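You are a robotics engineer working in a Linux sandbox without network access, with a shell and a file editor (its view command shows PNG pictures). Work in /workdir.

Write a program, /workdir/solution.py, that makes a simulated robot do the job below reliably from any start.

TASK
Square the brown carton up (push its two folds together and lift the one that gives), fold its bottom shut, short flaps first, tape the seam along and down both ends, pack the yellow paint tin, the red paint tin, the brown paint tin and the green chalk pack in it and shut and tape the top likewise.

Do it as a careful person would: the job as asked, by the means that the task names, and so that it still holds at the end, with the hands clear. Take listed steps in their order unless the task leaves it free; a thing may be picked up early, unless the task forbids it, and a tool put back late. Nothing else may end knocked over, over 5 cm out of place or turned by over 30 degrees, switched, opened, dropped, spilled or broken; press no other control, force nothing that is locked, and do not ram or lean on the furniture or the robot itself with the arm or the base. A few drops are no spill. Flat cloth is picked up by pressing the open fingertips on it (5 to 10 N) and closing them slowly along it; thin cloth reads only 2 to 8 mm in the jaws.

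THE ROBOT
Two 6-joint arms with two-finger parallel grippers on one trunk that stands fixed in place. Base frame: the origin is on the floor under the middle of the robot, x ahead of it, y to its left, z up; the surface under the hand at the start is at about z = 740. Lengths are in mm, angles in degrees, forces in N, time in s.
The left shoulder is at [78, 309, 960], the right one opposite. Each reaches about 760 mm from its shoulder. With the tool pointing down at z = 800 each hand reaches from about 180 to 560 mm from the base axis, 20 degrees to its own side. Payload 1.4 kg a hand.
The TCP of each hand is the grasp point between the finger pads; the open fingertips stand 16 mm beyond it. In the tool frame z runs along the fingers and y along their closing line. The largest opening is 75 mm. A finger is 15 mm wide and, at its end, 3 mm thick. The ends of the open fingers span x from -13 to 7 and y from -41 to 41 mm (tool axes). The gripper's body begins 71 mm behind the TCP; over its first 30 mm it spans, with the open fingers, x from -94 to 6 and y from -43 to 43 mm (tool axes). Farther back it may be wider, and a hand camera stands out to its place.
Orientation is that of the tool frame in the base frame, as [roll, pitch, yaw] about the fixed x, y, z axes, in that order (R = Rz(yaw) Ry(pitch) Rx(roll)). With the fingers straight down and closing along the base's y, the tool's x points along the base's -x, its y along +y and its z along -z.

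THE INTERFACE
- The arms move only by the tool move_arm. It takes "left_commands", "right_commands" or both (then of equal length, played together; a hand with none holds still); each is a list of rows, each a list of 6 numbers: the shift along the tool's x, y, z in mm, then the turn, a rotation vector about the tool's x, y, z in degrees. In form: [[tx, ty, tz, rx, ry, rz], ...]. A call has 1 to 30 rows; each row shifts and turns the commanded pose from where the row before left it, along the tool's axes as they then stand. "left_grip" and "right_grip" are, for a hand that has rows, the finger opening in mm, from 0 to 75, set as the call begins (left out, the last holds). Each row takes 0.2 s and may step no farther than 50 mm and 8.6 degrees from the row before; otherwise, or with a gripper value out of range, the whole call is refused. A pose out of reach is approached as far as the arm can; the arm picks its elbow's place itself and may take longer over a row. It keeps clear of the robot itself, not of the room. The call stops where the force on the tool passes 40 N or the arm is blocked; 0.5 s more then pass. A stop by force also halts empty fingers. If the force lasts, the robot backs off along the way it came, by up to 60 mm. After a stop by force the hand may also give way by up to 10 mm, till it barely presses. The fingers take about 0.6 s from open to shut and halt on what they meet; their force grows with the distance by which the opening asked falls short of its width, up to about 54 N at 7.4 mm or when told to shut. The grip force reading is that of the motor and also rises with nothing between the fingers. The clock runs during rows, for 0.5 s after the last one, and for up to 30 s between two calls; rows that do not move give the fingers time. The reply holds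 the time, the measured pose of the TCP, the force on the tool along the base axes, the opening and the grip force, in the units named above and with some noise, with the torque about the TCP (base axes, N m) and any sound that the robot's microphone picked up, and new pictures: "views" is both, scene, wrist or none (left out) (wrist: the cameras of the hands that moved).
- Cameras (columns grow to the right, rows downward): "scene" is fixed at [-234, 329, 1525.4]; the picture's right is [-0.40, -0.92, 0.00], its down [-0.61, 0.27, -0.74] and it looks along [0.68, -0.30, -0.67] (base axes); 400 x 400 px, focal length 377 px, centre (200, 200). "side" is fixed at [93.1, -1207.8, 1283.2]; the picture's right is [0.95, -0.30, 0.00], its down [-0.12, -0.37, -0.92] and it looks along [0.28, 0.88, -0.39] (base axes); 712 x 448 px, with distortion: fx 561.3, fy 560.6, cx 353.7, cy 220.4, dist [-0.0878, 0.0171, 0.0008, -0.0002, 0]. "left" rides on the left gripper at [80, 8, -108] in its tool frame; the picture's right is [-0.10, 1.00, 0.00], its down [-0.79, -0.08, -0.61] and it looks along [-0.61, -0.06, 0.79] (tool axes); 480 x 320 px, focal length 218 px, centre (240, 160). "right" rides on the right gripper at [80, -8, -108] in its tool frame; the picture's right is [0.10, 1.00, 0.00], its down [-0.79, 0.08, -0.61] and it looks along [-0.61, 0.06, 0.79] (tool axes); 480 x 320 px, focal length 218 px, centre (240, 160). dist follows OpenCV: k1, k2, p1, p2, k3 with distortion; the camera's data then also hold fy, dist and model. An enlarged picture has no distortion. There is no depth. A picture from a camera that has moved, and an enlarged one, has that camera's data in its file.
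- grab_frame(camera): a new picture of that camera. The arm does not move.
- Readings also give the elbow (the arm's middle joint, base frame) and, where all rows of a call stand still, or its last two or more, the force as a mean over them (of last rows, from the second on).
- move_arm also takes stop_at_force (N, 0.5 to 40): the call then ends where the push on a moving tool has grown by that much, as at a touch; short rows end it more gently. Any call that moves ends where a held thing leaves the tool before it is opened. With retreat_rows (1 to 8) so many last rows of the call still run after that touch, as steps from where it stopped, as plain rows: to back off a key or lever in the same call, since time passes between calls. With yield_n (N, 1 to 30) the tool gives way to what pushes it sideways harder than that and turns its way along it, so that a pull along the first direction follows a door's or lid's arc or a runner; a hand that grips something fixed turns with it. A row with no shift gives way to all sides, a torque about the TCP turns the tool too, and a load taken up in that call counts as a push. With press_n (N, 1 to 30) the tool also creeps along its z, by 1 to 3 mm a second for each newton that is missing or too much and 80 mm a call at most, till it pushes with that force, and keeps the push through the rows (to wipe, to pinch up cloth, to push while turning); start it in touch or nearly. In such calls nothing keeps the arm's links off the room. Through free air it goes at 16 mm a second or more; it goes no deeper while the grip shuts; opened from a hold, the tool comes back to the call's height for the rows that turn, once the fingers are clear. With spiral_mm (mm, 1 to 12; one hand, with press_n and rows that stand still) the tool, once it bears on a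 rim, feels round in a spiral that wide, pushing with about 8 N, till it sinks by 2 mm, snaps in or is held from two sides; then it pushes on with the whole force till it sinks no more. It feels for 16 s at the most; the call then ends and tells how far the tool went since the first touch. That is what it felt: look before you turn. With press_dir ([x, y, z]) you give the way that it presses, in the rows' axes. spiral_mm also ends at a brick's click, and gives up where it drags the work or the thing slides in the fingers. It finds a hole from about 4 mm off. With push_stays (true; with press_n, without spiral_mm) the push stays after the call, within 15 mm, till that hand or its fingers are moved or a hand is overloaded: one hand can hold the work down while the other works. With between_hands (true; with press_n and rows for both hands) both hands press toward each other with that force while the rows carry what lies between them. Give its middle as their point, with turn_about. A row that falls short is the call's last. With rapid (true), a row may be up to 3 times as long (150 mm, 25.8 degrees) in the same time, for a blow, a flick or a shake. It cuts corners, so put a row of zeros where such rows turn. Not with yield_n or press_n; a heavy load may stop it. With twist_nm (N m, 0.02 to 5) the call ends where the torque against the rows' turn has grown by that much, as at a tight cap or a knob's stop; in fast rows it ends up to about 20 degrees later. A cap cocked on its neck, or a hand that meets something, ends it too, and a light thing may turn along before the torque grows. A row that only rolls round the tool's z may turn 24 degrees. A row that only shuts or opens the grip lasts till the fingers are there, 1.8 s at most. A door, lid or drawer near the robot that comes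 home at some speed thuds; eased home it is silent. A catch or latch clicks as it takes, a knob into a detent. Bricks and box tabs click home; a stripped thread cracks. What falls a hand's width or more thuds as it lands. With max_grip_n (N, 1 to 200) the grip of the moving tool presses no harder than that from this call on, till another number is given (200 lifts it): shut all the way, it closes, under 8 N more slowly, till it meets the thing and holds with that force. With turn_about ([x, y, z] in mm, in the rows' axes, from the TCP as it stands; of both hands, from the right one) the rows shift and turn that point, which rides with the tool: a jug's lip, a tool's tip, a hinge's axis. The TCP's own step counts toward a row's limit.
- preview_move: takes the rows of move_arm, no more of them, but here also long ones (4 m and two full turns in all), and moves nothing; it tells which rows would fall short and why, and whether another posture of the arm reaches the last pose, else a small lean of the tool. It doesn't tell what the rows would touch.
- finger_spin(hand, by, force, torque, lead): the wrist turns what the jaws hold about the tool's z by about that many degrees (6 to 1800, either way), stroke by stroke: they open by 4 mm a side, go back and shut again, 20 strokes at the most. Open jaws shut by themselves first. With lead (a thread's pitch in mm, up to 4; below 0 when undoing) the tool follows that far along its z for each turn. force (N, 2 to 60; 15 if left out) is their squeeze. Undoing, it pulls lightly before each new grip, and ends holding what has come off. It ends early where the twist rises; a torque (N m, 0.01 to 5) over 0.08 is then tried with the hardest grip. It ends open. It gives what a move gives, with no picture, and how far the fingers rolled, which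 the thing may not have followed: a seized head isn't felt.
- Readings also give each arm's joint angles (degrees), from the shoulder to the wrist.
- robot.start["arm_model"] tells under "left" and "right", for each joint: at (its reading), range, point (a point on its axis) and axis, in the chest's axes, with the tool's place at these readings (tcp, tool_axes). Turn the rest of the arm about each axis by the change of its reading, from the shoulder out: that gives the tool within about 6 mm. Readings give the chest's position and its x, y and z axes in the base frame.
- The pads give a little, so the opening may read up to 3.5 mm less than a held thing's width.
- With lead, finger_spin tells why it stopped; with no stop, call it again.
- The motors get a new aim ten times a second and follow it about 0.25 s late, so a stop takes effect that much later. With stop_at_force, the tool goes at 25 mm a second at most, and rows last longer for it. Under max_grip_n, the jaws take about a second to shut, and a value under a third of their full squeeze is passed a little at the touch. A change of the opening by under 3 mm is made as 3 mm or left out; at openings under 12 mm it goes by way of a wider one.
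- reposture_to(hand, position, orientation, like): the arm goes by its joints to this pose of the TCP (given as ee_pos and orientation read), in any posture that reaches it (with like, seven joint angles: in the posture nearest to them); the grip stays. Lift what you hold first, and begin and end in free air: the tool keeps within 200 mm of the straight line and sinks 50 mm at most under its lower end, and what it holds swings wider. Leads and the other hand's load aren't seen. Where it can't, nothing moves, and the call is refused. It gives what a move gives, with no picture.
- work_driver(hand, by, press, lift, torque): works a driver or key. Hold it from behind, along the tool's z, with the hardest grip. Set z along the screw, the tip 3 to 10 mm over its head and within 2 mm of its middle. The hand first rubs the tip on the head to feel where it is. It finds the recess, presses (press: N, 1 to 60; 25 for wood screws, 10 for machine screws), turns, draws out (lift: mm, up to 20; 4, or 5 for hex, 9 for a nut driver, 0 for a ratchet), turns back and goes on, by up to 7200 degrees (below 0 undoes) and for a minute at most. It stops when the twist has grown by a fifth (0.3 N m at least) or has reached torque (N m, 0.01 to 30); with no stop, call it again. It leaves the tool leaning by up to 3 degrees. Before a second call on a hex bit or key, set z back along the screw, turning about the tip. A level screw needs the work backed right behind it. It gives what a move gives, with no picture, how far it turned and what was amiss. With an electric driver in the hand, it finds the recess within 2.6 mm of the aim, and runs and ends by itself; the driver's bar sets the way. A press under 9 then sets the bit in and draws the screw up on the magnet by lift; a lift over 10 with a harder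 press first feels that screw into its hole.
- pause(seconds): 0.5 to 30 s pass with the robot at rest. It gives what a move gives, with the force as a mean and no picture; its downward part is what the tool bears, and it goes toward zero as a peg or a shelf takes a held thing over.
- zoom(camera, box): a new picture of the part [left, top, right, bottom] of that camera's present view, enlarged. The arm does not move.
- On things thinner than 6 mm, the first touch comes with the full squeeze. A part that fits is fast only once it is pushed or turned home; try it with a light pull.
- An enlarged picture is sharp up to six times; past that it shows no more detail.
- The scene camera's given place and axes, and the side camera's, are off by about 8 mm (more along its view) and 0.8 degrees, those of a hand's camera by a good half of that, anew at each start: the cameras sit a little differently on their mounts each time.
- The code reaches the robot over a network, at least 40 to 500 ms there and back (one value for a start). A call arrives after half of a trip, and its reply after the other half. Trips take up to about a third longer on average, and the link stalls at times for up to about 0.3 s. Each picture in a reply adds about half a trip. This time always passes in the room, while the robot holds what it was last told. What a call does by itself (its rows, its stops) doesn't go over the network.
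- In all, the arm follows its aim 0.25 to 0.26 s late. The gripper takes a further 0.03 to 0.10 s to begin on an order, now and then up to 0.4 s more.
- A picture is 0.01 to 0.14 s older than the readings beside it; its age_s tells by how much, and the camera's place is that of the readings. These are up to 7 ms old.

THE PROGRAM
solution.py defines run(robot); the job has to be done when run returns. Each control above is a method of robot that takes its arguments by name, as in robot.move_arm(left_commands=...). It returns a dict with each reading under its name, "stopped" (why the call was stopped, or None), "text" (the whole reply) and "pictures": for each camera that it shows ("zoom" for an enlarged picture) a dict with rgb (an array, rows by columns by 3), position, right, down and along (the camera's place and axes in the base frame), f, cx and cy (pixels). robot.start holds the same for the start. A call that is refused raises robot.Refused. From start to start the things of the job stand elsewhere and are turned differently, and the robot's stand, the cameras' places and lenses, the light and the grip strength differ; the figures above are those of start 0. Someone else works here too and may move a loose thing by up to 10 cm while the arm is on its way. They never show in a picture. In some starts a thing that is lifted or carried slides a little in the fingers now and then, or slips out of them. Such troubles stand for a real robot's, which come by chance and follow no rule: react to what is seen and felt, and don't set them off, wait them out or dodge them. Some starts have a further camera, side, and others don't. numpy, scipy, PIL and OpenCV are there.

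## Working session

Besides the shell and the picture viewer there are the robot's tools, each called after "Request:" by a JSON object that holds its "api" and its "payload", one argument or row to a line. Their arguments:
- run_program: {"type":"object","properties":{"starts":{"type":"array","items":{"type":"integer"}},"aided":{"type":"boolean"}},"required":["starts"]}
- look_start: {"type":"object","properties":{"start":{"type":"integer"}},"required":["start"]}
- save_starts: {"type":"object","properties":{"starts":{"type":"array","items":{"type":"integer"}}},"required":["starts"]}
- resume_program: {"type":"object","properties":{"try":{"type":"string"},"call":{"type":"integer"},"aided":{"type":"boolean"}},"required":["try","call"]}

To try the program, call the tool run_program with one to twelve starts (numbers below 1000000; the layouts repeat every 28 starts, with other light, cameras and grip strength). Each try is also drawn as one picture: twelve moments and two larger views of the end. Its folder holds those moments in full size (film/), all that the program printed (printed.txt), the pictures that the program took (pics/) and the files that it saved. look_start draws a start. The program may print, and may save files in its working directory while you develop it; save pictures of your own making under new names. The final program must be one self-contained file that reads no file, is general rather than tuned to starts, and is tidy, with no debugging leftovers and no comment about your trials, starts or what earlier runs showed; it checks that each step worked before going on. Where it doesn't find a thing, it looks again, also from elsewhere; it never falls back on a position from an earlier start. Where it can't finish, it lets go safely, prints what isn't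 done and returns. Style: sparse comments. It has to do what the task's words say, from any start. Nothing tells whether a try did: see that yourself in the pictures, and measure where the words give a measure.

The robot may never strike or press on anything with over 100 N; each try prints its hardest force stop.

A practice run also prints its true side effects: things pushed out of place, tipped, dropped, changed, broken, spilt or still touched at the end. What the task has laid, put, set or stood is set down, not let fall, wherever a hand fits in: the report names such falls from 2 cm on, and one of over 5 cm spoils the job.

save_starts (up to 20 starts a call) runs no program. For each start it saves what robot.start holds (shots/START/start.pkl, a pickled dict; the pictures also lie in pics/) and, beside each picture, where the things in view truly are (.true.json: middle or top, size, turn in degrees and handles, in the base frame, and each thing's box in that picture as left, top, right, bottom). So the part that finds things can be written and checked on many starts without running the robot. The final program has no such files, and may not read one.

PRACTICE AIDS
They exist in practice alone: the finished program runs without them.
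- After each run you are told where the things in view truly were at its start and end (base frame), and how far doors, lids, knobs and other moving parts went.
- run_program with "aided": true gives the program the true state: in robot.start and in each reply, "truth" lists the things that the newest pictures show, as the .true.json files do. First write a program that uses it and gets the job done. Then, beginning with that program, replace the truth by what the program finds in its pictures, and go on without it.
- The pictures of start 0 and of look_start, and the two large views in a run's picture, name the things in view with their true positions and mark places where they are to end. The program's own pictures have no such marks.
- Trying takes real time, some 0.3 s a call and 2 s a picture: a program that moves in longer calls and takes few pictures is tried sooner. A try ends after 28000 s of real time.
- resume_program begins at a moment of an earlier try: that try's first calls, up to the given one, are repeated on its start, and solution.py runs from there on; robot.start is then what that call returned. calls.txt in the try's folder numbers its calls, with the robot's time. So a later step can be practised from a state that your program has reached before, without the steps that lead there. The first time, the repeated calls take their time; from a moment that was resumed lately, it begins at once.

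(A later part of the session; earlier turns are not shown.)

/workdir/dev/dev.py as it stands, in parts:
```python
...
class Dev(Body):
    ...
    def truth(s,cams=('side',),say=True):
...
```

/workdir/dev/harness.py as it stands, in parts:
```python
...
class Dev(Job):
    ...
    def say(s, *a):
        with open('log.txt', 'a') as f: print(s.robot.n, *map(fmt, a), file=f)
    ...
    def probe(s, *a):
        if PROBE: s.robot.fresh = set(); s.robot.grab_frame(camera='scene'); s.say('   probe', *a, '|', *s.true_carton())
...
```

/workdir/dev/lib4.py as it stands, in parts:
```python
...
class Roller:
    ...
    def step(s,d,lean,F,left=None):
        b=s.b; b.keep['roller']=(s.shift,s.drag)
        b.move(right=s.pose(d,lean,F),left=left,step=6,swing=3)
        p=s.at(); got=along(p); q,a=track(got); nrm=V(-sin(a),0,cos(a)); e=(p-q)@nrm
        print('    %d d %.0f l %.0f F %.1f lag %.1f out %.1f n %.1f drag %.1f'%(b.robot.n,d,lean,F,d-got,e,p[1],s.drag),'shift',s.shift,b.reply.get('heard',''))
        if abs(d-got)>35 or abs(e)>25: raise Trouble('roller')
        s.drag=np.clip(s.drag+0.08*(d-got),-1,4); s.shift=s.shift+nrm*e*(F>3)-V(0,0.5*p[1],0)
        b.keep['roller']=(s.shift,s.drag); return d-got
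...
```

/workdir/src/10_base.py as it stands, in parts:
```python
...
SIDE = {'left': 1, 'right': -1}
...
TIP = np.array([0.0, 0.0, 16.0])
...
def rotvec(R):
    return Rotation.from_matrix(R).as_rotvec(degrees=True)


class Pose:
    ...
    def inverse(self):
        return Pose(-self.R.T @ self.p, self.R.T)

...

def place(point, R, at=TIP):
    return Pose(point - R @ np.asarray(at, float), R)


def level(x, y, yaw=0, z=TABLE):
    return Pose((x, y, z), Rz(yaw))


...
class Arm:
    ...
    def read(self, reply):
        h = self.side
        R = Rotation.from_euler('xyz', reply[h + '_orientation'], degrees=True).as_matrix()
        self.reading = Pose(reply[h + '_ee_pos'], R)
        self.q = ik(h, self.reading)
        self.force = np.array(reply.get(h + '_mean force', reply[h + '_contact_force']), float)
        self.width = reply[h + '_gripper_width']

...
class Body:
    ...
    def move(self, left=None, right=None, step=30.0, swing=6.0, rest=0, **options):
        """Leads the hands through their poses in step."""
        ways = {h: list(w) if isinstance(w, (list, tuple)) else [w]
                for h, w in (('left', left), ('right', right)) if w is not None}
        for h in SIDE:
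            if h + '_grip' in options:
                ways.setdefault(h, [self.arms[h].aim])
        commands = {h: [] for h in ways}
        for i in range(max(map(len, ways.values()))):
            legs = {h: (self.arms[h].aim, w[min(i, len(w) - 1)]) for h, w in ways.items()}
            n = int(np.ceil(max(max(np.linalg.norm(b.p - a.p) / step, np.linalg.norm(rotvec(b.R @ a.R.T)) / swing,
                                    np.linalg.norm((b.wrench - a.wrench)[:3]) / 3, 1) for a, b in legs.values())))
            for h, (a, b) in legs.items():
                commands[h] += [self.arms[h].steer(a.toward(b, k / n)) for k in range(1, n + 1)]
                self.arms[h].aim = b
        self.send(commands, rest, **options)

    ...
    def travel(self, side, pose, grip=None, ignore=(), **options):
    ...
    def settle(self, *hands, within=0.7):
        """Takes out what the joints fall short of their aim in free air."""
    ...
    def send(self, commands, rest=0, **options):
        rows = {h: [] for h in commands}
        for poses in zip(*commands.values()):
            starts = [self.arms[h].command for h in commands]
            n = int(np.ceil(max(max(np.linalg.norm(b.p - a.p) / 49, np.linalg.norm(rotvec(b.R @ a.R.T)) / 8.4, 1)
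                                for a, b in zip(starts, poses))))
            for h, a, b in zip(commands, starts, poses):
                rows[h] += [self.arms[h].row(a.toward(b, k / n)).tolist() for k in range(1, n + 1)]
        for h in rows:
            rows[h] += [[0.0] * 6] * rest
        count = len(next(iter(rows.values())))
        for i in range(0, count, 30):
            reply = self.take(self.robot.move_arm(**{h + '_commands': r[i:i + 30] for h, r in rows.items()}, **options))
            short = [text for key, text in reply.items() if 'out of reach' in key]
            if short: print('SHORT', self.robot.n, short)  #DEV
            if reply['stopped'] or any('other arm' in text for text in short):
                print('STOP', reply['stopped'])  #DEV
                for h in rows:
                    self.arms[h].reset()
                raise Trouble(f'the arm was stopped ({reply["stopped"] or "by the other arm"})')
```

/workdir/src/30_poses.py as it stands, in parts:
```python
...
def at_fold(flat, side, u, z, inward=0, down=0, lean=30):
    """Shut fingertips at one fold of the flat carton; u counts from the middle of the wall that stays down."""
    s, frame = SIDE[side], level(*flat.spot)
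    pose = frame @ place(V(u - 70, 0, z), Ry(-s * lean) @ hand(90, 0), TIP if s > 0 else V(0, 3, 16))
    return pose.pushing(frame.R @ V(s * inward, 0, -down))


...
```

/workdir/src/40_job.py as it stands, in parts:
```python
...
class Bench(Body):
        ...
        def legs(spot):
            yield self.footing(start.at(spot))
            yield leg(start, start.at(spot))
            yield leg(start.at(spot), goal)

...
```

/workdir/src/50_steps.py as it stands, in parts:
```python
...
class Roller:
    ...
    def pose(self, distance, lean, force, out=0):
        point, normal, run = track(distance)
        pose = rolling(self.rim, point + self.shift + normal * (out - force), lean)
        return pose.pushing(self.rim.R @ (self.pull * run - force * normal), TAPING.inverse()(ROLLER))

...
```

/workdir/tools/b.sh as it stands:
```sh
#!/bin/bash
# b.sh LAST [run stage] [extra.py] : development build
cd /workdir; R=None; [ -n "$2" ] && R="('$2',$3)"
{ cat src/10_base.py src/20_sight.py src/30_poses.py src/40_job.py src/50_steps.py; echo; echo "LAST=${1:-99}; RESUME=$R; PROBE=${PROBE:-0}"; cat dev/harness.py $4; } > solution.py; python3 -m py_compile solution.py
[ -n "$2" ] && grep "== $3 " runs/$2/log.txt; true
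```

Request:
{"api": "resume_program", "payload": {
  "try": "100_start1",
  "call": 236,
  "aided": true
}}

```text
start 1: the program ran to its end; ended at 426 s after 41 calls; force stops 0; side effects: carton is still touched; carton right is still touched; carton left is still touched; picture: runs/101_start1/film.png
truly, at the start (base frame, mm): brown carton middle [385.0, -263.0, 742.0], turned -16.0 degrees; yellow paint tin middle [330.0, 47.0, 759.0], turned -167.0 degrees; brown carton inside top [373.0, -306.0, 813.0], turned -16.0 degrees; red paint tin middle [389.0, -61.0, 759.0], turned 134.0 degrees; brown paint tin middle [468.0, 123.0, 759.0], turned 118.0 degrees; green chalk pack middle [378.0, 167.0, 753.0], turned 123.0 degrees; brown carton left wall middle [356.0, -255.0, 748.0], turned to 2.0 degrees (shut 90.0, open 0.0); brown carton left top flap middle [380.0, -175.0, 748.0], turned to 0.0 degrees (shut 90.0, open 0.0); brown carton front top flap middle [410.0, -180.0, 742.0], turned to 0.0 degrees (shut 90.0, open 0.0); brown carton left bottom flap middle [333.0, -334.0, 748.0], turned to 0.0 degrees (shut 90.0, open 0.0); brown carton front bottom flap middle [361.0, -346.0, 742.0], turned to 0.0 degrees (shut 90.0, open 0.0); brown carton back wall middle [519.0, -303.0, 751.0], turned to 178.0 degrees (shut 90.0, open 0.0); brown carton back top flap middle [544.0, -220.0, 751.0], turned to 0.0 degrees (shut 90.0, open 0.0); brown carton back bottom flap middle [495.0, -385.0, 751.0], turned to 0.0 degrees (shut 90.0, open 0.0); brown carton right bottom flap middle [525.0, -390.0, 744.0], turned to -0.0 degrees (shut 90.0, open 0.0); red tape gun middle [479.0, -561.0, 769.0], turned -12.0 degrees
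truly, at the end (base frame, mm): brown carton middle [454.0, -19.0, 751.0], turned -68.0 degrees; yellow paint tin middle [499.0, 344.0, 759.0], turned -123.0 degrees; brown carton inside top [411.0, -30.0, 822.0], turned -68.0 degrees; red paint tin middle [328.0, 286.0, 759.0], turned -148.0 degrees; brown paint tin middle [308.0, 361.0, 759.0], turned 112.0 degrees; green chalk pack middle [385.0, 344.0, 753.0], turned -179.0 degrees; brown carton left wall middle [432.0, 35.0, 800.0], turned to 47.4 degrees (shut 90.0, open 0.0); brown carton right wall middle [509.0, -152.0, 816.0], turned to 47.4 degrees (shut 90.0, open 0.0); brown carton back wall middle [487.0, -98.0, 866.0], turned to 132.6 degrees (shut 90.0, open 0.0); brown carton left bottom flap middle [356.0, 3.0, 800.0], turned to 0.0 degrees (shut 90.0, open 0.0); brown carton left top flap middle [508.0, 66.0, 800.0], turned to 0.0 degrees (shut 90.0, open 0.0); brown carton right bottom flap middle [433.0, -183.0, 816.0], turned to -0.0 degrees (shut 90.0, open 0.0); brown carton back bottom flap middle [407.0, -131.0, 866.0], turned to 0.0 degrees (shut 90.0, open 0.0); brown carton front bottom flap middle [375.0, -52.0, 752.0], turned to 1.2 degrees (shut 90.0, open 0.0); brown carton back top flap middle [566.0, -65.0, 866.0], turned to 0.0 degrees (shut 90.0, open 0.0); brown carton front top flap middle [534.0, 14.0, 751.0], turned to 0.1 degrees (shut 90.0, open 0.0)
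truly, parts that move: brown carton left wall turns from 90 (shut) to 0 (open) degrees: 2 at the start, 2 to 47.5 on the way, 47.4 at the end; brown carton left top flap turns from 90 (shut) to 0 (open) degrees: 0 at the start, 0 to 0 on the way, 0 at the end; brown carton front top flap turns from 90 (shut) to 0 (open) degrees: 0 at the start, 0 to 0.1 on the way, 0.1 at the end; brown carton left bottom flap turns from 90 (shut) to 0 (open) degrees: 0 at the start, 0 to 0 on the way, 0 at the end; brown carton front bottom flap turns from 90 (shut) to 0 (open) degrees: 0 at the start, 0 to 1.2 on the way, 1.2 at the end; brown carton back wall turns from 90 (shut) to 0 (open) degrees: 178 at the start, 132.5 to 178 on the way, 132.6 at the end; brown carton back top flap turns from 90 (shut) to 0 (open) degrees: 0 at the start, 0 to 0 on the way, 0 at the end; brown carton back bottom flap turns from 90 (shut) to 0 (open) degrees: 0 at the start, 0 to 0 on the way, 0 at the end
FAILED 1 square the carton up 277 Trouble('the arm was stopped (stopped in row 2 (right hand): the arm was blocked; the commanded pose is now the measured one)')
```

```bash
cd /workdir; cat runs/101_start1/log.txt | cut -c1-200; tail -12 runs/101_start1/trace.txt
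```

```text
236 == 1 square the carton up t385 real 0 cpu 0
252 hinge [79.5 -0.4]
254    probe 9 [  8.5 132.    1. ] [-112.1   -2.5    0.7] [ -5.8  63.1  60.7  63.2  59.7 -19.9] [ -3.  -20.3   0.5] | [ 445.6 -114.7  754.5] y-77.3 t3 s2
256    probe 17 [ 15.9 135.2   4.9] [-112.5   -2.6    0.4] [ -5.6  60.8  60.5  64.3  59.9 -19.3] [  9.6 -20.2  -0.2] | [ 447.6 -113.7  763.5] y-77.3 t6 s2
258    probe 25 [ 23.9 140.9   5.7] [-113.4   -2.5    0.2] [ -5.1  59.   59.   67.3  60.6 -19. ] [ 13.  -16.3   0.5] | [ 447.6 -112.2  774. ] y-77.3 t9 s2
260    probe 33 [ 29.7 145.7   7.2] [-114.    -2.6   -0.1] [ -4.3  56.6  59.3  68.   61.9 -18.4] [  6.7 -15.6   1.7] | [ 448.1 -110.2  781.5] y-76.3 t12 s2
262    probe 41 [ 34.8 150.2   7.6] [-114.7   -2.6   -0.4] [ -3.4  54.2  60.   68.3  63.3 -17.2] [ 10.  -14.1   2.4] | [ 448.1 -108.7  788.5] y-76.3 t14 s2
264    probe 49 [ 39.5 155.    8.8] [-115.4   -2.4   -0.1] [ -2.5  52.3  60.   69.   64.5 -15.7] [  7.6 -13.4   2. ] | [ 448.1 -106.7  795. ] y-76.3 t17 s2
266    probe 57 [ 43.6 159.4  10.1] [-115.8   -2.3   -0.2] [ -1.4  50.1  60.6  68.8  66.2 -14.1] [  4.6 -15.4   4.3] | [ 448.1 -104.2  800.5] y-76.3 t19 s2
268    probe 65 [ 48.1 164.2  13.3] [-116.1   -2.4   -0.3] [ -0.1  48.1  60.9  68.6  67.5 -12.3] [  9.2 -17.    5.7] | [ 449.1 -101.2  807. ] y-75.3 t21 s2
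270    probe 73 [ 51.3 167.5  18.7] [-116.5   -2.2   -0.3] [  1.4  45.4  62.8  66.1  69.6 -10.5] [ 12.2 -18.7   7.7] | [451.7 -98.2 812. ] y-74.3 t23 s2
272    probe 81 [ 54.6 165.1  26.3] [-122.7   -1.4   -0. ] [ 3.2 44.6 62.9 64.4 71.2 -8.3] [  6.4 -18.8   7.4] | [454.2 -90.2 814. ] y-73.3 t23 s2
274    probe 89 [ 57.6 164.3  35.9] [-126.6   -1.2   -0. ] [ 4.7 43.1 64.2 61.3 72.7 -6.1] [ 13.7 -20.2   9.8] | [457.7 -83.7 815.5] y-71.3 t24 s2
276    probe 97 [ 59.2 161.7  48.1] [-129.7   -1.1   -0.2] [ 6.5 42.3 65.  57.8 75.7 -3.8] [ 10.6 -22.   10.1] | [462.8 -78.8 816. ] y-69.3 t24 s2
277 STOP stopped in row 2 (right hand): the arm was blocked; the commanded pose is now the measured one
277 FAILED (, line 1878, in <lambda> , line 1874, in _square , line 362, in move , line 1830, in send , line 438, in send) Trouble('the arm was stopped (stopped in row 2 (right hand): the arm was bloc
267 l tip [407.5  49.5 739.7] err [-4.4  9.4 -2.3] rot [1.7 1.6 0.8] F [ 1.4 -6.6 -3. ] [-2.8  6.9  5.5] w 0.0
267 r tip [ 485.7 -248.9  860.8] err [ 23.8 -48.8  -4.2] rot [-7.9 -6.  -0.5] F [-1.2  5.7 -2.9] [  9.2 -17.    5.7] w 0.0
269 l tip [407.6  49.9 739.7] err [-4.3  9.8 -2.3] rot [2.  1.6 0.8] F [ 1.2 -5.9 -3. ] [-3.2  8.2  6.5] w 0.0
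269 r tip [ 490.  -242.9  869.4] err [ 31.8 -60.6  -2.5] rot [-9.9 -8.6 -0.8] F [-1.1  5.3 -3.1] [ 12.2 -18.7   7.7] w 0.0
271 l tip [407.2  56.1 740. ] err [-4.7 16.1 -2. ] rot [1.6 2.8 1.4] F [ 1.1 -5.2 -3. ] [-3.3  9.8 10.1] w 0.0
271 r tip [ 495.6 -232.6  873.3] err [ 41.2 -68.8  -3.1] rot [-11.4 -10.3  -1.1] F [-1.   5.  -3.2] [  6.4 -18.8   7.4] w 0.0
273 l tip [406.6  60.  740. ] err [-5.4 19.9 -2. ] rot [2.3 3.5 1.8] F [ 0.9 -4.5 -3. ] [-2.6 11.9 11.3] w 0.0
273 r tip [ 503.5 -223.2  877.5] err [ 53.1 -78.3  -0.6] rot [-12.5 -13.   -2.1] F [-1.   4.7 -3.4] [ 13.7 -20.2   9.8] w 0.0
275 l tip [406.   63.  739.8] err [-5.9 22.9 -2.2] rot [2.2 3.9 2.2] F [ 0.7 -3.1 -3. ] [-5.7 12.7 12.9] w 0.0
275 r tip [ 514.3 -215.5  877.9] err [ 67.8 -89.6   0.9] rot [-14.8 -16.   -3. ] F [-0.9  4.2 -4. ] [ 10.6 -22.   10.1] w 0.0
277 l tip [405.2  65.5 740.8] err [0. 0. 0.] rot [0. 0. 0.] F [0. 0. 0.] [ 2.1 -0.2 -0.7] w 0.0
277 r tip [ 517.1 -202.8  860.9] err [0. 0. 0.] rot [0. 0. 0.] F [0. 0. 0.] [ 2.9 -2.  -1.6] w 0.0
```

View /workdir/runs/101_start1/film.png

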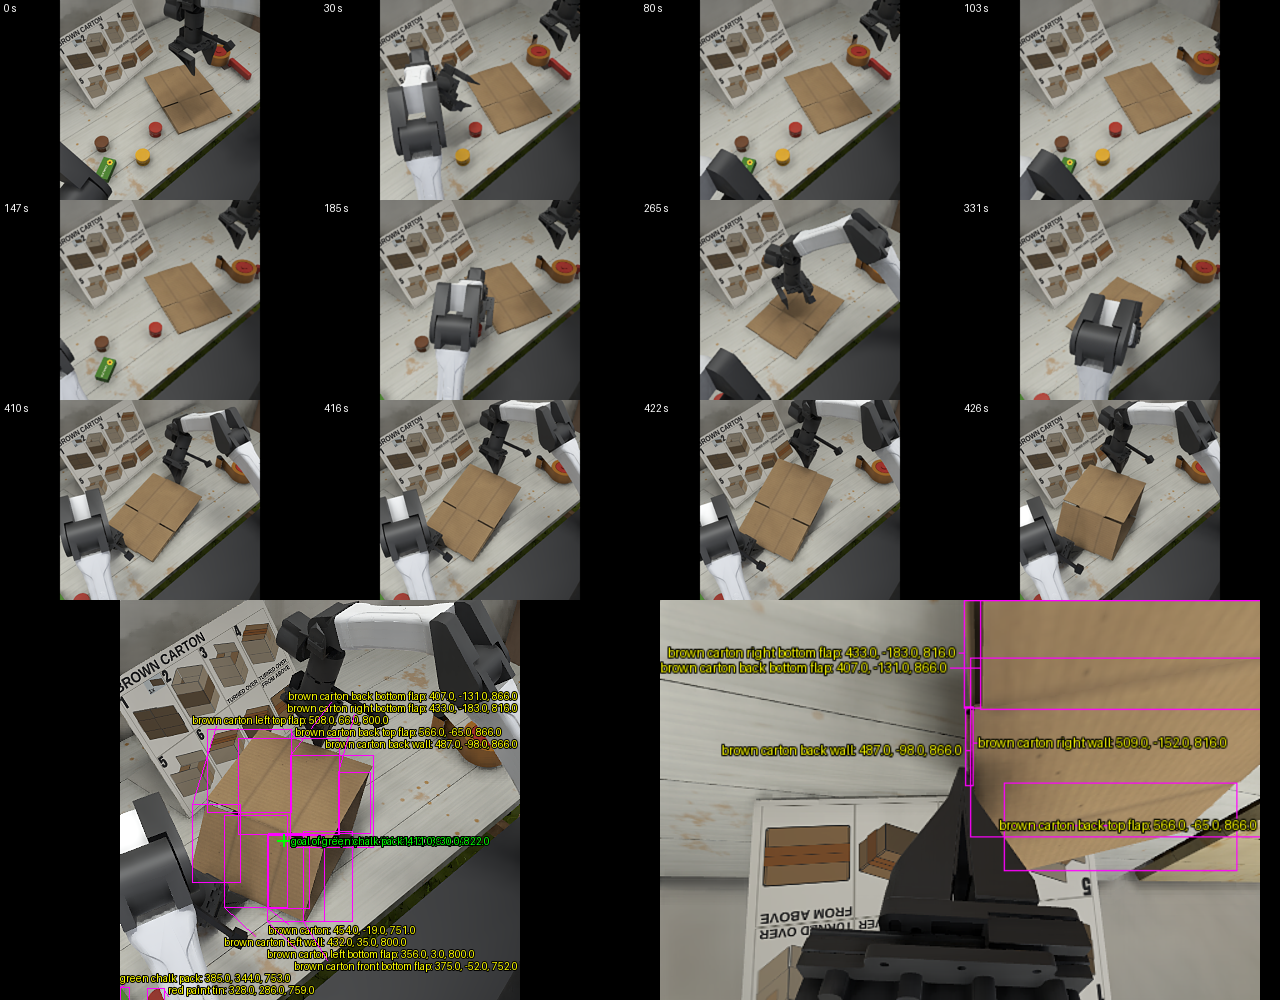

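```bash
cd /workdir; cat > dev/k1.py <<'E'
def _square(self):
    flat = self.carton
    def right(u, z, inward=0, down=0): return at_fold(flat, 'right', u, z, inward, down)
    def fingertip(): return level(*flat.spot).inverse()(self.right.pose(0, 3, 16)) + (70, 0, 0)
    self.travel('left', at_fold(flat, 'left', -114, 70), 0)
    self.travel('right', right(255, 70), 0)
    self.move([at_fold(flat, 'left', -113, 12)], [right(254, 12)], step=15)
    self.settle(*SIDE, within=1.5)
    self.move([at_fold(flat, 'left', -108, 2, 0, 8)], [right(254, 0, 0, 4)], step=4)
    z0 = fingertip()[2]
    for dz in (3.5, 5, 8, 9.5, 6.5):
        z = z0 + dz
        self.move(right=[right(254, z), right(246, z)], step=6)
        self.settle('right')
        self.move(right=right(234, z, 4), step=3)
        self.probe('dz', dz, fingertip() - (0, 0, z0))
        L = lambda f: at_fold(flat, 'left', -106, 2, f, 8)
        self.move(L(14), right(234, z, 14))
        self.move(L(14), right(234, z + 12, 14), step=4)
        for f in (14, 18, 22, 26, 30):
            self.move(L(f), right(234, z + 12, f))
            self.probe(f, fingertip() - (0, 0, z0), self.left.force, self.right.force, self.robot.truth['brown carton'].get('tilt'))
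            if self.robot.truth['left wall']['now'] > 4.5 or self.robot.truth['right wall']['now'] > 4.5: break
        self.move(L(10), right(234, z + 12, 10))
        self.move(L(10), right(234, z, 10), step=4)
        self.move(L(0), right(246, z), step=4)
        self.probe('after')
Dev.square = _square
Dev.do = lambda s, step: step()
E
PROBE=1 tools/b.sh 2 100_start1 1 dev/k1.py
```

```text
236 == 1 square the carton up t385 real 207 cpu 16
```

Request:
{"api": "resume_program", "payload": {
  "try": "100_start1",
  "call": 236,
  "aided": true
}}

```text
start 1: the program ran to its end; ended at 398 s after 9 calls; force stops 1, the hardest at 40 N; side effects: none; picture: runs/102_start1/film.png
truly, at the start (base frame, mm): brown carton middle [385.0, -263.0, 742.0], turned -16.0 degrees; yellow paint tin middle [330.0, 47.0, 759.0], turned -167.0 degrees; brown carton inside top [373.0, -306.0, 813.0], turned -16.0 degrees; red paint tin middle [389.0, -61.0, 759.0], turned 134.0 degrees; brown paint tin middle [468.0, 123.0, 759.0], turned 118.0 degrees; green chalk pack middle [378.0, 167.0, 753.0], turned 123.0 degrees; brown carton left wall middle [356.0, -255.0, 748.0], turned to 2.0 degrees (shut 90.0, open 0.0); brown carton left top flap middle [380.0, -175.0, 748.0], turned to 0.0 degrees (shut 90.0, open 0.0); brown carton front top flap middle [410.0, -180.0, 742.0], turned to 0.0 degrees (shut 90.0, open 0.0); brown carton left bottom flap middle [333.0, -334.0, 748.0], turned to 0.0 degrees (shut 90.0, open 0.0); brown carton front bottom flap middle [361.0, -346.0, 742.0], turned to 0.0 degrees (shut 90.0, open 0.0); brown carton back wall middle [519.0, -303.0, 751.0], turned to 178.0 degrees (shut 90.0, open 0.0); brown carton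 back top flap middle [544.0, -220.0, 751.0], turned to 0.0 degrees (shut 90.0, open 0.0); brown carton back bottom flap middle [495.0, -385.0, 751.0], turned to 0.0 degrees (shut 90.0, open 0.0); brown carton right bottom flap middle [525.0, -390.0, 744.0], turned to -0.0 degrees (shut 90.0, open 0.0); red tape gun middle [479.0, -561.0, 769.0], turned -12.0 degrees
truly, at the end (base frame, mm): brown carton middle [441.0, -56.0, 742.0], turned -78.0 degrees; yellow paint tin middle [499.0, 344.0, 759.0], turned -123.0 degrees; brown carton inside top [398.0, -66.0, 813.0], turned -78.0 degrees; red paint tin middle [328.0, 286.0, 759.0], turned -148.0 degrees; brown paint tin middle [308.0, 361.0, 759.0], turned 112.0 degrees; green chalk pack middle [385.0, 344.0, 753.0], turned -179.0 degrees; brown carton left wall middle [435.0, -27.0, 748.0], turned to 2.0 degrees (shut 90.0, open 0.0); brown carton right wall middle [478.0, -222.0, 744.0], turned to 2.0 degrees (shut 90.0, open 0.0); brown carton left bottom flap middle [354.0, -44.0, 748.0], turned to 0.0 degrees (shut 90.0, open 0.0); brown carton left top flap middle [515.0, -9.0, 748.0], turned to 0.0 degrees (shut 90.0, open 0.0); brown carton right top flap middle [558.0, -205.0, 744.0], turned to -0.0 degrees (shut 90.0, open 0.0); brown carton back wall middle [471.0, -193.0, 751.0], turned to 178.0 degrees (shut 90.0, open 0.0); brown carton right bottom flap middle [397.0, -240.0, 744.0], turned to -0.0 degrees (shut 90.0, open 0.0); brown carton front bottom flap middle [357.0, -75.0, 742.0], turned to 0.1 degrees (shut 90.0, open 0.0); brown carton front top flap middle [526.0, -38.0, 742.0], turned to 0.1 degrees (shut 90.0, open 0.0); brown carton back top flap middle [556.0, -174.0, 751.0], turned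 to 0.0 degrees (shut 90.0, open 0.0)
truly, parts that move: brown carton left wall turns from 90 (shut) to 0 (open) degrees: 2 at the start, 2 to 2 on the way, 2 at the end; brown carton left top flap turns from 90 (shut) to 0 (open) degrees: 0 at the start, 0 to 0 on the way, 0 at the end; brown carton front top flap turns from 90 (shut) to 0 (open) degrees: 0 at the start, 0 to 0.1 on the way, 0.1 at the end; brown carton left bottom flap turns from 90 (shut) to 0 (open) degrees: 0 at the start, 0 to 0 on the way, 0 at the end; brown carton front bottom flap turns from 90 (shut) to 0 (open) degrees: 0 at the start, 0 to 0.1 on the way, 0.1 at the end; brown carton back wall turns from 90 (shut) to 0 (open) degrees: 178 at the start, 178 to 178 on the way, 178 at the end; brown carton back top flap turns from 90 (shut) to 0 (open) degrees: 0 at the start, 0 to 0 on the way, 0 at the end; brown carton back bottom flap turns from 90 (shut) to 0 (open) degrees: 0 at the start, 0 to 0 on the way, 0 at the end
FAILED 1 square the carton up 245 Trouble('the arm was stopped (stopped in row 3 (left hand): the force on the tool passed its limit at 40 N (the readings are from after the stop); the commanded pose is now the measured one)')
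```

```bash
cd /workdir; cat runs/102_start1/log.txt | cut -c1-200
```

```text
236 == 1 square the carton up t385 real 0 cpu 0
245 STOP stopped in row 3 (left hand): the force on the tool passed its limit at 40 N (the readings are from after the stop); the commanded pose is now the measured one
245 FAILED (, line 1886, in <lambda> , line 1866, in _square , line 362, in move , line 1830, in send , line 438, in send) Trouble('the arm was stopped (stopped in row 3 (left hand): the force on the 
```

```bash
cd /workdir; cat runs/102_start1/trace.txt | tail -5; cat > dev/k2.py <<'E'
def _square(self):
    flat = self.carton
    self.travel('left', at_fold(flat, 'left', -114, 70), 0)
    for trial, way in enumerate([[(-108, 2, 8)], [(-113, 2, 8)], [(-120, 2, 8)], [(-108, 2, 0), (-108, 2, 8)], [(-113, 2, 0), (-113, 2, 2), (-113, 2, 4), (-113, 2, 6), (-113, 2, 8), (-108, 2, 8)]] * 2):
        self.move([at_fold(flat, 'left', -113, 12)], step=15)
        self.settle('left', within=1.5)
        c0 = self.left.command
        try:
            self.move([at_fold(flat, 'left', u, z, 0, f) for u, z, f in way], step=4)
            self.say('ok', way, self.left.pose(TIP), self.left.force, self.left.command(TIP) - c0(TIP), self.left.q)
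        except Trouble:
            self.say('stop', way, self.left.pose(TIP), self.reply['text'][:600].replace('\n', ' '))
        self.move([at_fold(flat, 'left', -118, 20)], step=15)
Dev.square = _square
Dev.do = lambda s, step: step()
E
PROBE=1 tools/b.sh 2 100_start1 1 dev/k2.py
```

```text
243 r tip [ 483.9 -317.   750.1] err [-1.9 -2.1 -0.4] rot [-0.1  0.5 -0.1] F [0. 0. 0.] [13.3 -2.8 -3. ] w 0.0
244 l tip [410.9  45.7 753.2] err [ 0.4 -1.2  1.2] rot [-0.2 -0.3 -0.1] F [0. 0. 0.] [ 5.9 -1.3 -2.3] w 0.0
244 r tip [ 484.2 -313.6  751. ] err [-1.5  1.3  0.5] rot [-0.1  0.5 -0. ] F [0. 0. 0.] [10.7 -3.7 -2.3] w 0.0
245 l tip [408.5  46.9 742.4] err [0. 0. 0.] rot [0. 0. 0.] F [0. 0. 0.] [ 0.9 -0.5 -0.1] w 0.0
245 r tip [ 488.3 -315.5  741.5] err [0. 0. 0.] rot [0. 0. 0.] F [0. 0. 0.] [ 9.  -1.8 -1.9] w 0.0
236 == 1 square the carton up t385 real 207 cpu 16
```

Request:
{"api": "resume_program", "payload": {
  "try": "100_start1",
  "call": 236
}}

```text
start 1: the program ran to its end; ended at 457 s after 64 calls; force stops 0; side effects: none; picture: runs/103_start1/film.png
truly, at the start (base frame, mm): brown carton middle [385.0, -263.0, 742.0], turned -16.0 degrees; yellow paint tin middle [330.0, 47.0, 759.0], turned -167.0 degrees; brown carton inside top [373.0, -306.0, 813.0], turned -16.0 degrees; red paint tin middle [389.0, -61.0, 759.0], turned 134.0 degrees; brown paint tin middle [468.0, 123.0, 759.0], turned 118.0 degrees; green chalk pack middle [378.0, 167.0, 753.0], turned 123.0 degrees; brown carton left wall middle [356.0, -255.0, 748.0], turned to 2.0 degrees (shut 90.0, open 0.0); brown carton left top flap middle [380.0, -175.0, 748.0], turned to 0.0 degrees (shut 90.0, open 0.0); brown carton front top flap middle [410.0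, -180.0, 742.0], turned to 0.0 degrees (shut 90.0, open 0.0); brown carton left bottom flap middle [333.0, -334.0, 748.0], turned to 0.0 degrees (shut 90.0, open 0.0); brown carton front bottom flap middle [361.0, -346.0, 742.0], turned to 0.0 degrees (shut 90.0, open 0.0); brown carton back wall middle [519.0, -303.0, 751.0], turned to 178.0 degrees (shut 90.0, open 0.0); brown carton back top flap middle [544.0, -220.0, 751.0], turned to 0.0 degrees (shut 90.0, open 0.0); brown carton back bottom flap middle [495.0, -385.0, 751.0], turned to 0.0 degrees (shut 90.0, open 0.0); brown carton right bottom flap middle [525.0, -390.0, 744.0], turned to -0.0 degrees (shut 90.0, open 0.0); red tape gun middle [479.0, -561.0, 769.0], turned -12.0 degrees
truly, at the end (base frame, mm): brown carton middle [441.0, -56.0, 742.0], turned -78.0 degrees; yellow paint tin middle [499.0, 344.0, 759.0], turned -123.0 degrees; brown carton inside top [398.0, -66.0, 813.0], turned -78.0 degrees; red paint tin middle [328.0, 286.0, 759.0], turned -148.0 degrees; brown paint tin middle [308.0, 361.0, 759.0], turned 112.0 degrees; green chalk pack middle [385.0, 344.0, 753.0], turned -179.0 degrees; brown carton left wall middle [435.0, -27.0, 748.0], turned to 2.0 degrees (shut 90.0, open 0.0); brown carton left bottom flap middle [354.0, -44.0, 748.0], turned to 0.0 degrees (shut 90.0, open 0.0); brown carton left top flap middle [515.0, -9.0, 748.0], turned to 0.0 degrees (shut 90.0, open 0.0); brown carton front bottom flap middle [357.0, -75.0, 742.0], turned to 0.1 degrees (shut 90.0, open 0.0); brown carton front top flap middle [526.0, -38.0, 742.0], turned to 0.1 degrees (shut 90.0, open 0.0); brown carton back wall middle [471.0, -193.0, 751.0], turned to 178.0 degrees (shut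 90.0, open 0.0); brown carton back bottom flap middle [387.0, -211.0, 751.0], turned to 0.0 degrees (shut 90.0, open 0.0); brown carton back top flap middle [556.0, -174.0, 751.0], turned to 0.0 degrees (shut 90.0, open 0.0); brown carton right wall middle [478.0, -222.0, 744.0], turned to 2.0 degrees (shut 90.0, open 0.0); brown carton right bottom flap middle [397.0, -240.0, 744.0], turned to -0.0 degrees (shut 90.0, open 0.0)
truly, parts that move: brown carton left wall turns from 90 (shut) to 0 (open) degrees: 2 at the start, 2 to 2 on the way, 2 at the end; brown carton left top flap turns from 90 (shut) to 0 (open) degrees: 0 at the start, 0 to 0 on the way, 0 at the end; brown carton front top flap turns from 90 (shut) to 0 (open) degrees: 0 at the start, 0 to 0.1 on the way, 0.1 at the end; brown carton left bottom flap turns from 90 (shut) to 0 (open) degrees: 0 at the start, 0 to 0 on the way, 0 at the end; brown carton front bottom flap turns from 90 (shut) to 0 (open) degrees: 0 at the start, 0 to 0.1 on the way, 0.1 at the end; brown carton back wall turns from 90 (shut) to 0 (open) degrees: 178 at the start, 178 to 178 on the way, 178 at the end; brown carton back top flap turns from 90 (shut) to 0 (open) degrees: 0 at the start, 0 to 0 on the way, 0 at the end; brown carton back bottom flap turns from 90 (shut) to 0 (open) degrees: 0 at the start, 0 to 0 on the way, 0 at the end
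done 300
```

```bash
cd /workdir; cat runs/103_start1/log.txt | grep -v STOP | cut -c1-700
```

```text
236 == 1 square the carton up t385 real 0 cpu 0
244 ok ((-108 2 8)) [406.4  53.1 738. ] [-7.   5.7 10.1] [-15.6   8.6 -41.3] [ 22.5  44.9 102.7  16.2  69.3  35.8]
252 ok ((-113 2 8)) [405.8  52.7 738.1] [1.2 1.4 8.3] [-21.3  21.5 -44.3] [ 22.4  44.7 103.3  15.4  68.9  35.7]
260 ok ((-120 2 8)) [404.8  57.7 737.4] [-3.1  0.4 10.4] [-21.6  28.6 -42.9] [ 21.2  45.  103.7  15.2  66.9  34.7]
267 ok ((-108 2 0) (-108 2 8)) [409.9  46.1 738.1] [-4.3  1.9  6.4] [-13.3  12.5 -41.1] [ 23.1  45.3 102.2  15.   69.2  36.3]
273 ok ((-113 2 0) (-113 2 2) (-113 2 4) (-113 2 6) (-113 2 8) (-108 2 8)) [408.2  48.1 738.1] [-0.8  3.5  9. ] [-14.  13. -41.] [ 22.4  45.6 102.3  15.3  67.5  35.9]
276 ok ((-108 2 8)) [405.9  50.4 737.9] [-3.8  4.8 10.6] [-16.7  15.6 -38.2] [ 22.4  45.5 102.1  16.5  68.2  35.9]
282 ok ((-113 2 8)) [404.3  51.8 737.7] [ 0.5  0.5 10.8] [-21.7  21.5 -43.6] [ 22.3  45.1 102.9  15.9  68.1  35.6]
287 ok ((-120 2 8)) [404.1  57.1 737.7] [-1.2 -1.   8.2] [-20.3  33.6 -43. ] [ 21.3  44.6 104.7  14.   66.9  34.9]
295 ok ((-108 2 0) (-108 2 8)) [409.9  43.7 738. ] [-1.   0.6  7.9] [-14.4  13.1 -41.4] [ 23.2  45.7 101.8  15.   68.5  36.1]
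299 ok ((-113 2 0) (-113 2 2) (-113 2 4) (-113 2 6) (-113 2 8) (-108 2 8)) [407.4  47.  738.1] [-2.8  3.8  8.6] [-15.3  15.2 -37.8] [ 22.6  45.6 102.3  15.3  67.6  35.9]
300 == 2 stand it on its top t457 real 35 cpu 1
```

```bash
cd /workdir; python3 - <<'E'
import re
p='src/10_base.py'; s=open(p).read()
old=s[s.index("            n = int(np.ceil(max(max(np.linalg.norm(b.p - a.p) / step"):s.index("            for h, (a, b) in legs.items():\n                commands[h]")]
s=s.replace(old,"            n = max(rows_between(a, b, step, swing) for a, b in legs.values())\n")
old=s[s.index("            n = int(np.ceil(max(max(np.linalg.norm(b.p - a.p) / 49"):s.index("            for h, a, b in zip(commands, starts, poses):")]
s=s.replace(old,"            n = max(rows_between(a, b, 49, 8.4) for a, b in zip(starts, poses))\n")
s=s.replace('''def place(point, R, at=TIP):''','''def rows_between(a, b, step, swing):
    """A change of force counts as a way too, since the soft arm covers it as long as it touches nothing."""
    force = np.linalg.norm((b.wrench - a.wrench)[:3])
    way, angle = np.linalg.norm(b.p - a.p) + 3 * force, np.linalg.norm(rotvec(b.R @ a.R.T))
    return int(np.ceil(max(way / step, angle / swing, force / 3, 1)))


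def place(point, R, at=TIP):''')
open(p,'w').write(s)
E
sed -i 's/\[right(254, 0, 0, 4)\], step=4)/[right(254, 0, 0, 4)], step=5)/' dev/k1.py; PROBE=1 tools/b.sh 2 100_start1 1 dev/k1.py
```

```text
236 == 1 square the carton up t385 real 207 cpu 16
```

Request:
{"api": "resume_program", "payload": {
  "try": "100_start1",
  "call": 236,
  "aided": true
}}

```text
start 1: the program ran to its end; ended at 517 s after 119 calls; force stops 0; side effects: carton back is still touched; picture: runs/104_start1/film.png
truly, at the start (base frame, mm): brown carton middle [385.0, -263.0, 742.0], turned -16.0 degrees; yellow paint tin middle [330.0, 47.0, 759.0], turned -167.0 degrees; brown carton inside top [373.0, -306.0, 813.0], turned -16.0 degrees; red paint tin middle [389.0, -61.0, 759.0], turned 134.0 degrees; brown paint tin middle [468.0, 123.0, 759.0], turned 118.0 degrees; green chalk pack middle [378.0, 167.0, 753.0], turned 123.0 degrees; brown carton left wall middle [356.0, -255.0, 748.0], turned to 2.0 degrees (shut 90.0, open 0.0); brown carton left top flap middle [380.0, -175.0, 748.0], turned to 0.0 degrees (shut 90.0, open 0.0); brown carton front top flap middle [410.0, -180.0, 742.0], turned to 0.0 degrees (shut 90.0, open 0.0); brown carton left bottom flap middle [333.0, -334.0, 748.0], turned to 0.0 degrees (shut 90.0, open 0.0); brown carton front bottom flap middle [361.0, -346.0, 742.0], turned to 0.0 degrees (shut 90.0, open 0.0); brown carton back wall middle [519.0, -303.0, 751.0], turned to 178.0 degrees (shut 90.0, open 0.0); brown carton back top flap middle [544.0, -220.0, 751.0], turned to 0.0 degrees (shut 90.0, open 0.0); brown carton back bottom flap middle [495.0, -385.0, 751.0], turned to 0.0 degrees (shut 90.0, open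 0.0); brown carton right bottom flap middle [525.0, -390.0, 744.0], turned to -0.0 degrees (shut 90.0, open 0.0); red tape gun middle [479.0, -561.0, 769.0], turned -12.0 degrees
truly, at the end (base frame, mm): brown carton middle [457.0, -132.0, 745.0], turned -75.0 degrees; yellow paint tin middle [499.0, 344.0, 759.0], turned -123.0 degrees; brown carton inside top [414.0, -146.0, 817.0], turned -75.0 degrees; red paint tin middle [328.0, 286.0, 759.0], turned -148.0 degrees; brown paint tin middle [308.0, 361.0, 759.0], turned 112.0 degrees; green chalk pack middle [385.0, 344.0, 753.0], turned -179.0 degrees; brown carton right wall middle [502.0, -296.0, 742.0], turned to 2.0 degrees (shut 90.0, open 0.0); brown carton back wall middle [494.0, -267.0, 749.0], turned to 178.0 degrees (shut 90.0, open 0.0); brown carton right bottom flap middle [422.0, -318.0, 742.0], turned to 0.0 degrees (shut 90.0, open 0.0); brown carton back bottom flap middle [410.0, -290.0, 749.0], turned to 0.0 degrees (shut 90.0, open 0.0); brown carton right top flap middle [581.0, -274.0, 742.0], turned to 0.0 degrees (shut 90.0, open 0.0); brown carton back top flap middle [577.0, -244.0, 749.0], turned to 0.0 degrees (shut 90.0, open 0.0); brown carton left wall middle [449.0, -103.0, 753.0], turned to 2.0 degrees (shut 90.0, open 0.0); brown carton left top flap middle [528.0, -81.0, 753.0], turned to 0.0 degrees (shut 90.0, open 0.0); brown carton left bottom flap middle [369.0, -125.0, 753.0], turned to 0.0 degrees (shut 90.0, open 0.0); brown carton front top flap middle [540.0, -109.0, 745.0], turned to 0.0 degrees (shut 90.0, open 0.0)
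truly, parts that move: brown carton left wall turns from 90 (shut) to 0 (open) degrees: 2 at the start, 2 to 5.1 on the way, 2 at the end; brown carton left top flap turns from 90 (shut) to 0 (open) degrees: 0 at the start, 0 to 0 on the way, 0 at the end; brown carton front top flap turns from 90 (shut) to 0 (open) degrees: 0 at the start, 0 to 0.1 on the way, 0 at the end; brown carton left bottom flap turns from 90 (shut) to 0 (open) degrees: 0 at the start, 0 to 0 on the way, 0 at the end; brown carton front bottom flap turns from 90 (shut) to 0 (open) degrees: 0 at the start, 0 to 0.1 on the way, 0.1 at the end; brown carton back wall turns from 90 (shut) to 0 (open) degrees: 178 at the start, 174.9 to 178 on the way, 178 at the end; brown carton back top flap turns from 90 (shut) to 0 (open) degrees: 0 at the start, 0 to 0 on the way, 0 at the end; brown carton back bottom flap turns from 90 (shut) to 0 (open) degrees: 0 at the start, 0 to 0 on the way, 0 at the end
done 355
```

```bash
cd /workdir; cat runs/104_start1/log.txt | cut -c1-200
```

```text
236 == 1 square the carton up t385 real 0 cpu 0
253    probe dz 3.50 [219.8  -3.6   2.8] | [ 444.5 -117.2  746.5] y-78.3 t0 s2
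257    probe 14 [215.4  -3.9  13. ] [-6.7 16.8  9.7] [  3.5 -11.3  -2.3] 2 | [ 444.5 -116.2  751. ] y-78.3 t2 s2
259    probe 18 [213.5  -3.8  16.2] [-10.5  22.6   9.5] [  9.9 -17.2  -3.4] 2 | [ 444.5 -116.2  752. ] y-78.3 t2 s2
261    probe 22 [212.4  -3.7  16.9] [-12.6  25.7   9.8] [  4.2 -19.   -2.9] 2 | [ 444.5 -116.7  753. ] y-78.3 t2 s2
263    probe 26 [211.1  -3.6  19.8] [-8.8 26.8  8.3] [ 11.1 -22.5  -1. ] 3 | [ 444.5 -116.7  753.5] y-78.3 t3 s2
265    probe 30 [209.3  -4.5  21.9] [-6.7 30.1  7.9] [ 11.1 -27.   -1.1] 3 | [ 444.  -116.7  755. ] y-79.3 t3 s2
269    probe after | [ 444.5 -118.2  746.5] y-79.3 t0 s2
277    probe dz 5 [221.3  -1.4   9.2] | [ 444.5 -117.7  746.5] y-79.3 t0 s2
281    probe 14 [216.3  -1.5  18.1] [-5.2 17.  10. ] [  1.5 -11.1  -1.9] 0 | [ 444.5 -117.2  750.5] y-79.3 t0 s5
285    probe after | [ 445.  -118.2  746.5] y-78.3 t0 s2
293    probe dz 8 [220.7  -5.2   4.7] | [ 444.5 -117.7  746.5] y-78.3 t0 s2
297    probe 14 [216.3  -4.6  15.8] [-7.3 17.5 10.3] [  0.9 -10.9  -2. ] 2 | [ 444.5 -117.2  751.5] y-78.3 t2 s2
299    probe 18 [214.7  -4.   21.6] [-5.4 19.6 10.2] [ 11.2 -16.4  -2.1] 3 | [ 444.5 -116.7  754.5] y-78.3 t3 s2
301    probe 22 [213.   -3.9  23.9] [-3.2 22.7  8.7] [  9.8 -20.2  -1.1] 3 | [ 444.5 -117.2  755.5] y-78.3 t3 s2
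303    probe 26 [211.7  -4.   24.9] [-7.  26.7  9.6] [ 10.9 -23.6  -2. ] 3 | [ 445.  -117.2  756. ] y-78.3 t3 s2
305    probe 30 [210.3  -3.8  27.8] [-8.6 30.7  9.3] [ 10.2 -28.1   0.2] 4 | [ 445.5 -117.7  757. ] y-78.3 t4 s2
309    probe after | [ 447.  -118.7  746.5] y-78.3 t0 s2
315    probe dz 9.50 [213.2  -1.   17. ] | [ 447.  -118.7  746.5] y-78.3 t0 s2
319    probe 14 [161.7  -9.1  44.9] [-3.   2.1  1.3] [-0.8 -0.2 -2. ] 0 | [ 455.8 -161.2  746.5] y-78.3 t0 s2
321    probe 18 [144.2 -11.4  56.4] [ 1.9 -1.7 -0.4] [-7.8  0.  -0.7] 0 | [ 455.8 -161.2  746.5] y-78.3 t0 s2
323    probe 22 [127.2 -11.9  65.6] [ 1.7  0.1 -0.7] [-6.3  0.5  1. ] 0 | [ 455.8 -161.2  746.5] y-78.3 t0 s2
325    probe 26 [109.8 -13.4  77.2] [-6.6  1.6  0.4] [-5.3  0.6 -0.7] 0 | [ 455.8 -161.2  746.5] y-78.3 t0 s2
327    probe 30 [ 93.  -15.9  86.7] [-0.5  0.8 -0.1] [-2.1 -0.3  0.4] 0 | [ 455.8 -161.2  746.5] y-78.3 t0 s2
331    probe after | [ 455.8 -161.2  746.5] y-78.3 t0 s2
339    probe dz 6.50 [215.3   0.8  10.5] | [ 451.4 -144.2  747. ] y-79.3 t2 s2
343    probe 14 [162.1 -11.4  33.2] [-1.9  1.2  0.4] [ 0.6 -0.5 -1.2] 0 | [ 455.7 -166.2  746.5] y-79.3 t0 s2
345    probe 18 [144.9 -12.5  41.2] [-3.   1.8 -0.2] [-3.8  0.7 -0.5] 0 | [ 455.7 -166.2  746.5] y-79.3 t0 s2
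347    probe 22 [126.7 -14.6  52.9] [-4.5  2.3 -0.9] [ 3.8 -1.  -1.9] 0 | [ 455.7 -166.2  746.5] y-79.3 t0 s2
349    probe 26 [109.8 -16.   63.4] [ 5.6 -1.9 -3.3] [ 4.1 -1.4 -0.9] 0 | [ 455.7 -166.2  746.5] y-79.3 t0 s2
351    probe 30 [ 93.1 -17.2  75.4] [ 0.9 -0.8 -1.8] [ 7.7 -1.2  0.2] 0 | [ 455.7 -166.2  746.5] y-79.3 t0 s2
355    probe after | [ 466.5 -207.3  747. ] y-75.3 t2 s2
355 == 2 stand it on its top t516 real 97 cpu 1
```

```bash
cd /workdir; cat > dev/k1.py <<'E'
def _square(self):
    flat = self.carton
    def right(u, z, inward=0, down=0): return at_fold(flat, 'right', u, z, inward, down, lean)
    def fingertip(): return level(*flat.spot).inverse()(self.right.pose(0, 3, 16)) + (70, 0, 0)
    lean = 10
    self.travel('left', at_fold(flat, 'left', -114, 70), 0)
    self.travel('right', right(255, 70), 0)
    self.move([at_fold(flat, 'left', -113, 12)], [right(254, 12)], step=15)
    self.settle(*SIDE, within=1.5)
    self.move([at_fold(flat, 'left', -108, 2, 0, 8)], step=5)
    for lean, dz in ((10, 1), (10, 5), (0, 2), (5, 2), (15, 2), (20, 2), (-10, 2)):
        self.move(right=right(254, 12)); self.move(right=right(254, 0, 0, 3), step=5)
        z0 = fingertip()[2]; z = z0 + dz
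        self.move(right=[right(254, z), right(246, z)], step=6)
        self.move(right=right(236, z, 4), step=4)
        self.probe('lean', lean, dz, fingertip() - (0, 0, z0))
        L = lambda f: at_fold(flat, 'left', -106, 2, f, 8)
        self.move(L(10), right(234, z, 10))
        self.move(L(10), right(234, z + 14, 10), step=4)
        for f in (10, 14, 18, 22, 26):
            self.move(L(f), right(234, z + 14, f))
            self.probe(f, fingertip() - (0, 0, z0), self.left.force, self.right.force)
            if self.robot.truth['right wall']['now'] > 3.5: break
        self.move(L(10), right(234, z + 12, 10))
        self.move(L(10), right(234, z, 10), step=4)
        self.move(L(0), right(246, z), step=4)
        self.probe('after')
Dev.square = _square
Dev.do = lambda s, step: step()
E
PROBE=1 tools/b.sh 2 100_start1 1 dev/k1.py
```

```text
236 == 1 square the carton up t385 real 207 cpu 16
```

Request:
{"api": "resume_program", "payload": {
  "try": "100_start1",
  "call": 236,
  "aided": true
}}

```text
start 1: the program ran to its end; ended at 556 s after 156 calls; force stops 0; side effects: carton is still touched; picture: runs/105_start1/film.png
truly, at the start (base frame, mm): brown carton middle [385.0, -263.0, 742.0], turned -16.0 degrees; yellow paint tin middle [330.0, 47.0, 759.0], turned -167.0 degrees; brown carton inside top [373.0, -306.0, 813.0], turned -16.0 degrees; red paint tin middle [389.0, -61.0, 759.0], turned 134.0 degrees; brown paint tin middle [468.0, 123.0, 759.0], turned 118.0 degrees; green chalk pack middle [378.0, 167.0, 753.0], turned 123.0 degrees; brown carton left wall middle [356.0, -255.0, 748.0], turned to 2.0 degrees (shut 90.0, open 0.0); brown carton left top flap middle [380.0, -175.0, 748.0], turned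 to 0.0 degrees (shut 90.0, open 0.0); brown carton front top flap middle [410.0, -180.0, 742.0], turned to 0.0 degrees (shut 90.0, open 0.0); brown carton left bottom flap middle [333.0, -334.0, 748.0], turned to 0.0 degrees (shut 90.0, open 0.0); brown carton front bottom flap middle [361.0, -346.0, 742.0], turned to 0.0 degrees (shut 90.0, open 0.0); brown carton back wall middle [519.0, -303.0, 751.0], turned to 178.0 degrees (shut 90.0, open 0.0); brown carton back top flap middle [544.0, -220.0, 751.0], turned to 0.0 degrees (shut 90.0, open 0.0); brown carton back bottom flap middle [495.0, -385.0, 751.0], turned to 0.0 degrees (shut 90.0, open 0.0); brown carton right bottom flap middle [525.0, -390.0, 744.0], turned to -0.0 degrees (shut 90.0, open 0.0); red tape gun middle [479.0, -561.0, 769.0], turned -12.0 degrees
truly, at the end (base frame, mm): brown carton middle [440.0, -43.0, 742.0], turned -78.0 degrees; yellow paint tin middle [499.0, 344.0, 759.0], turned -123.0 degrees; brown carton inside top [396.0, -52.0, 813.0], turned -78.0 degrees; red paint tin middle [328.0, 286.0, 759.0], turned -148.0 degrees; brown paint tin middle [308.0, 361.0, 759.0], turned 112.0 degrees; green chalk pack middle [385.0, 344.0, 753.0], turned -179.0 degrees; brown carton left wall middle [433.0, -13.0, 748.0], turned to 2.0 degrees (shut 90.0, open 0.0); brown carton right wall middle [475.0, -209.0, 744.0], turned to 2.0 degrees (shut 90.0, open 0.0); brown carton left bottom flap middle [353.0, -31.0, 748.0], turned to 0.0 degrees (shut 90.0, open 0.0); brown carton left top flap middle [514.0, 4.0, 748.0], turned to 0.0 degrees (shut 90.0, open 0.0); brown carton back wall middle [469.0, -180.0, 751.0], turned to 178.0 degrees (shut 90.0, open 0.0); brown carton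 right bottom flap middle [394.0, -226.0, 744.0], turned to -0.0 degrees (shut 90.0, open 0.0); brown carton right top flap middle [555.0, -192.0, 744.0], turned to -0.0 degrees (shut 90.0, open 0.0); brown carton front bottom flap middle [355.0, -61.0, 742.0], turned to 0.0 degrees (shut 90.0, open 0.0); brown carton front top flap middle [524.0, -25.0, 742.0], turned to 0.0 degrees (shut 90.0, open 0.0); brown carton back bottom flap middle [384.0, -198.0, 751.0], turned to 0.0 degrees (shut 90.0, open 0.0)
truly, parts that move: brown carton left wall turns from 90 (shut) to 0 (open) degrees: 2 at the start, 2 to 2 on the way, 2 at the end; brown carton left top flap turns from 90 (shut) to 0 (open) degrees: 0 at the start, 0 to 0 on the way, 0 at the end; brown carton front top flap turns from 90 (shut) to 0 (open) degrees: 0 at the start, 0 to 0.1 on the way, 0 at the end; brown carton left bottom flap turns from 90 (shut) to 0 (open) degrees: 0 at the start, 0 to 0 on the way, 0 at the end; brown carton front bottom flap turns from 90 (shut) to 0 (open) degrees: 0 at the start, 0 to 0.1 on the way, 0 at the end; brown carton back wall turns from 90 (shut) to 0 (open) degrees: 178 at the start, 178 to 178 on the way, 178 at the end; brown carton back top flap turns from 90 (shut) to 0 (open) degrees: 0 at the start, 0 to 0 on the way, 0 at the end; brown carton back bottom flap turns from 90 (shut) to 0 (open) degrees: 0 at the start, 0 to 0 on the way, 0 at the end
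done 392
```

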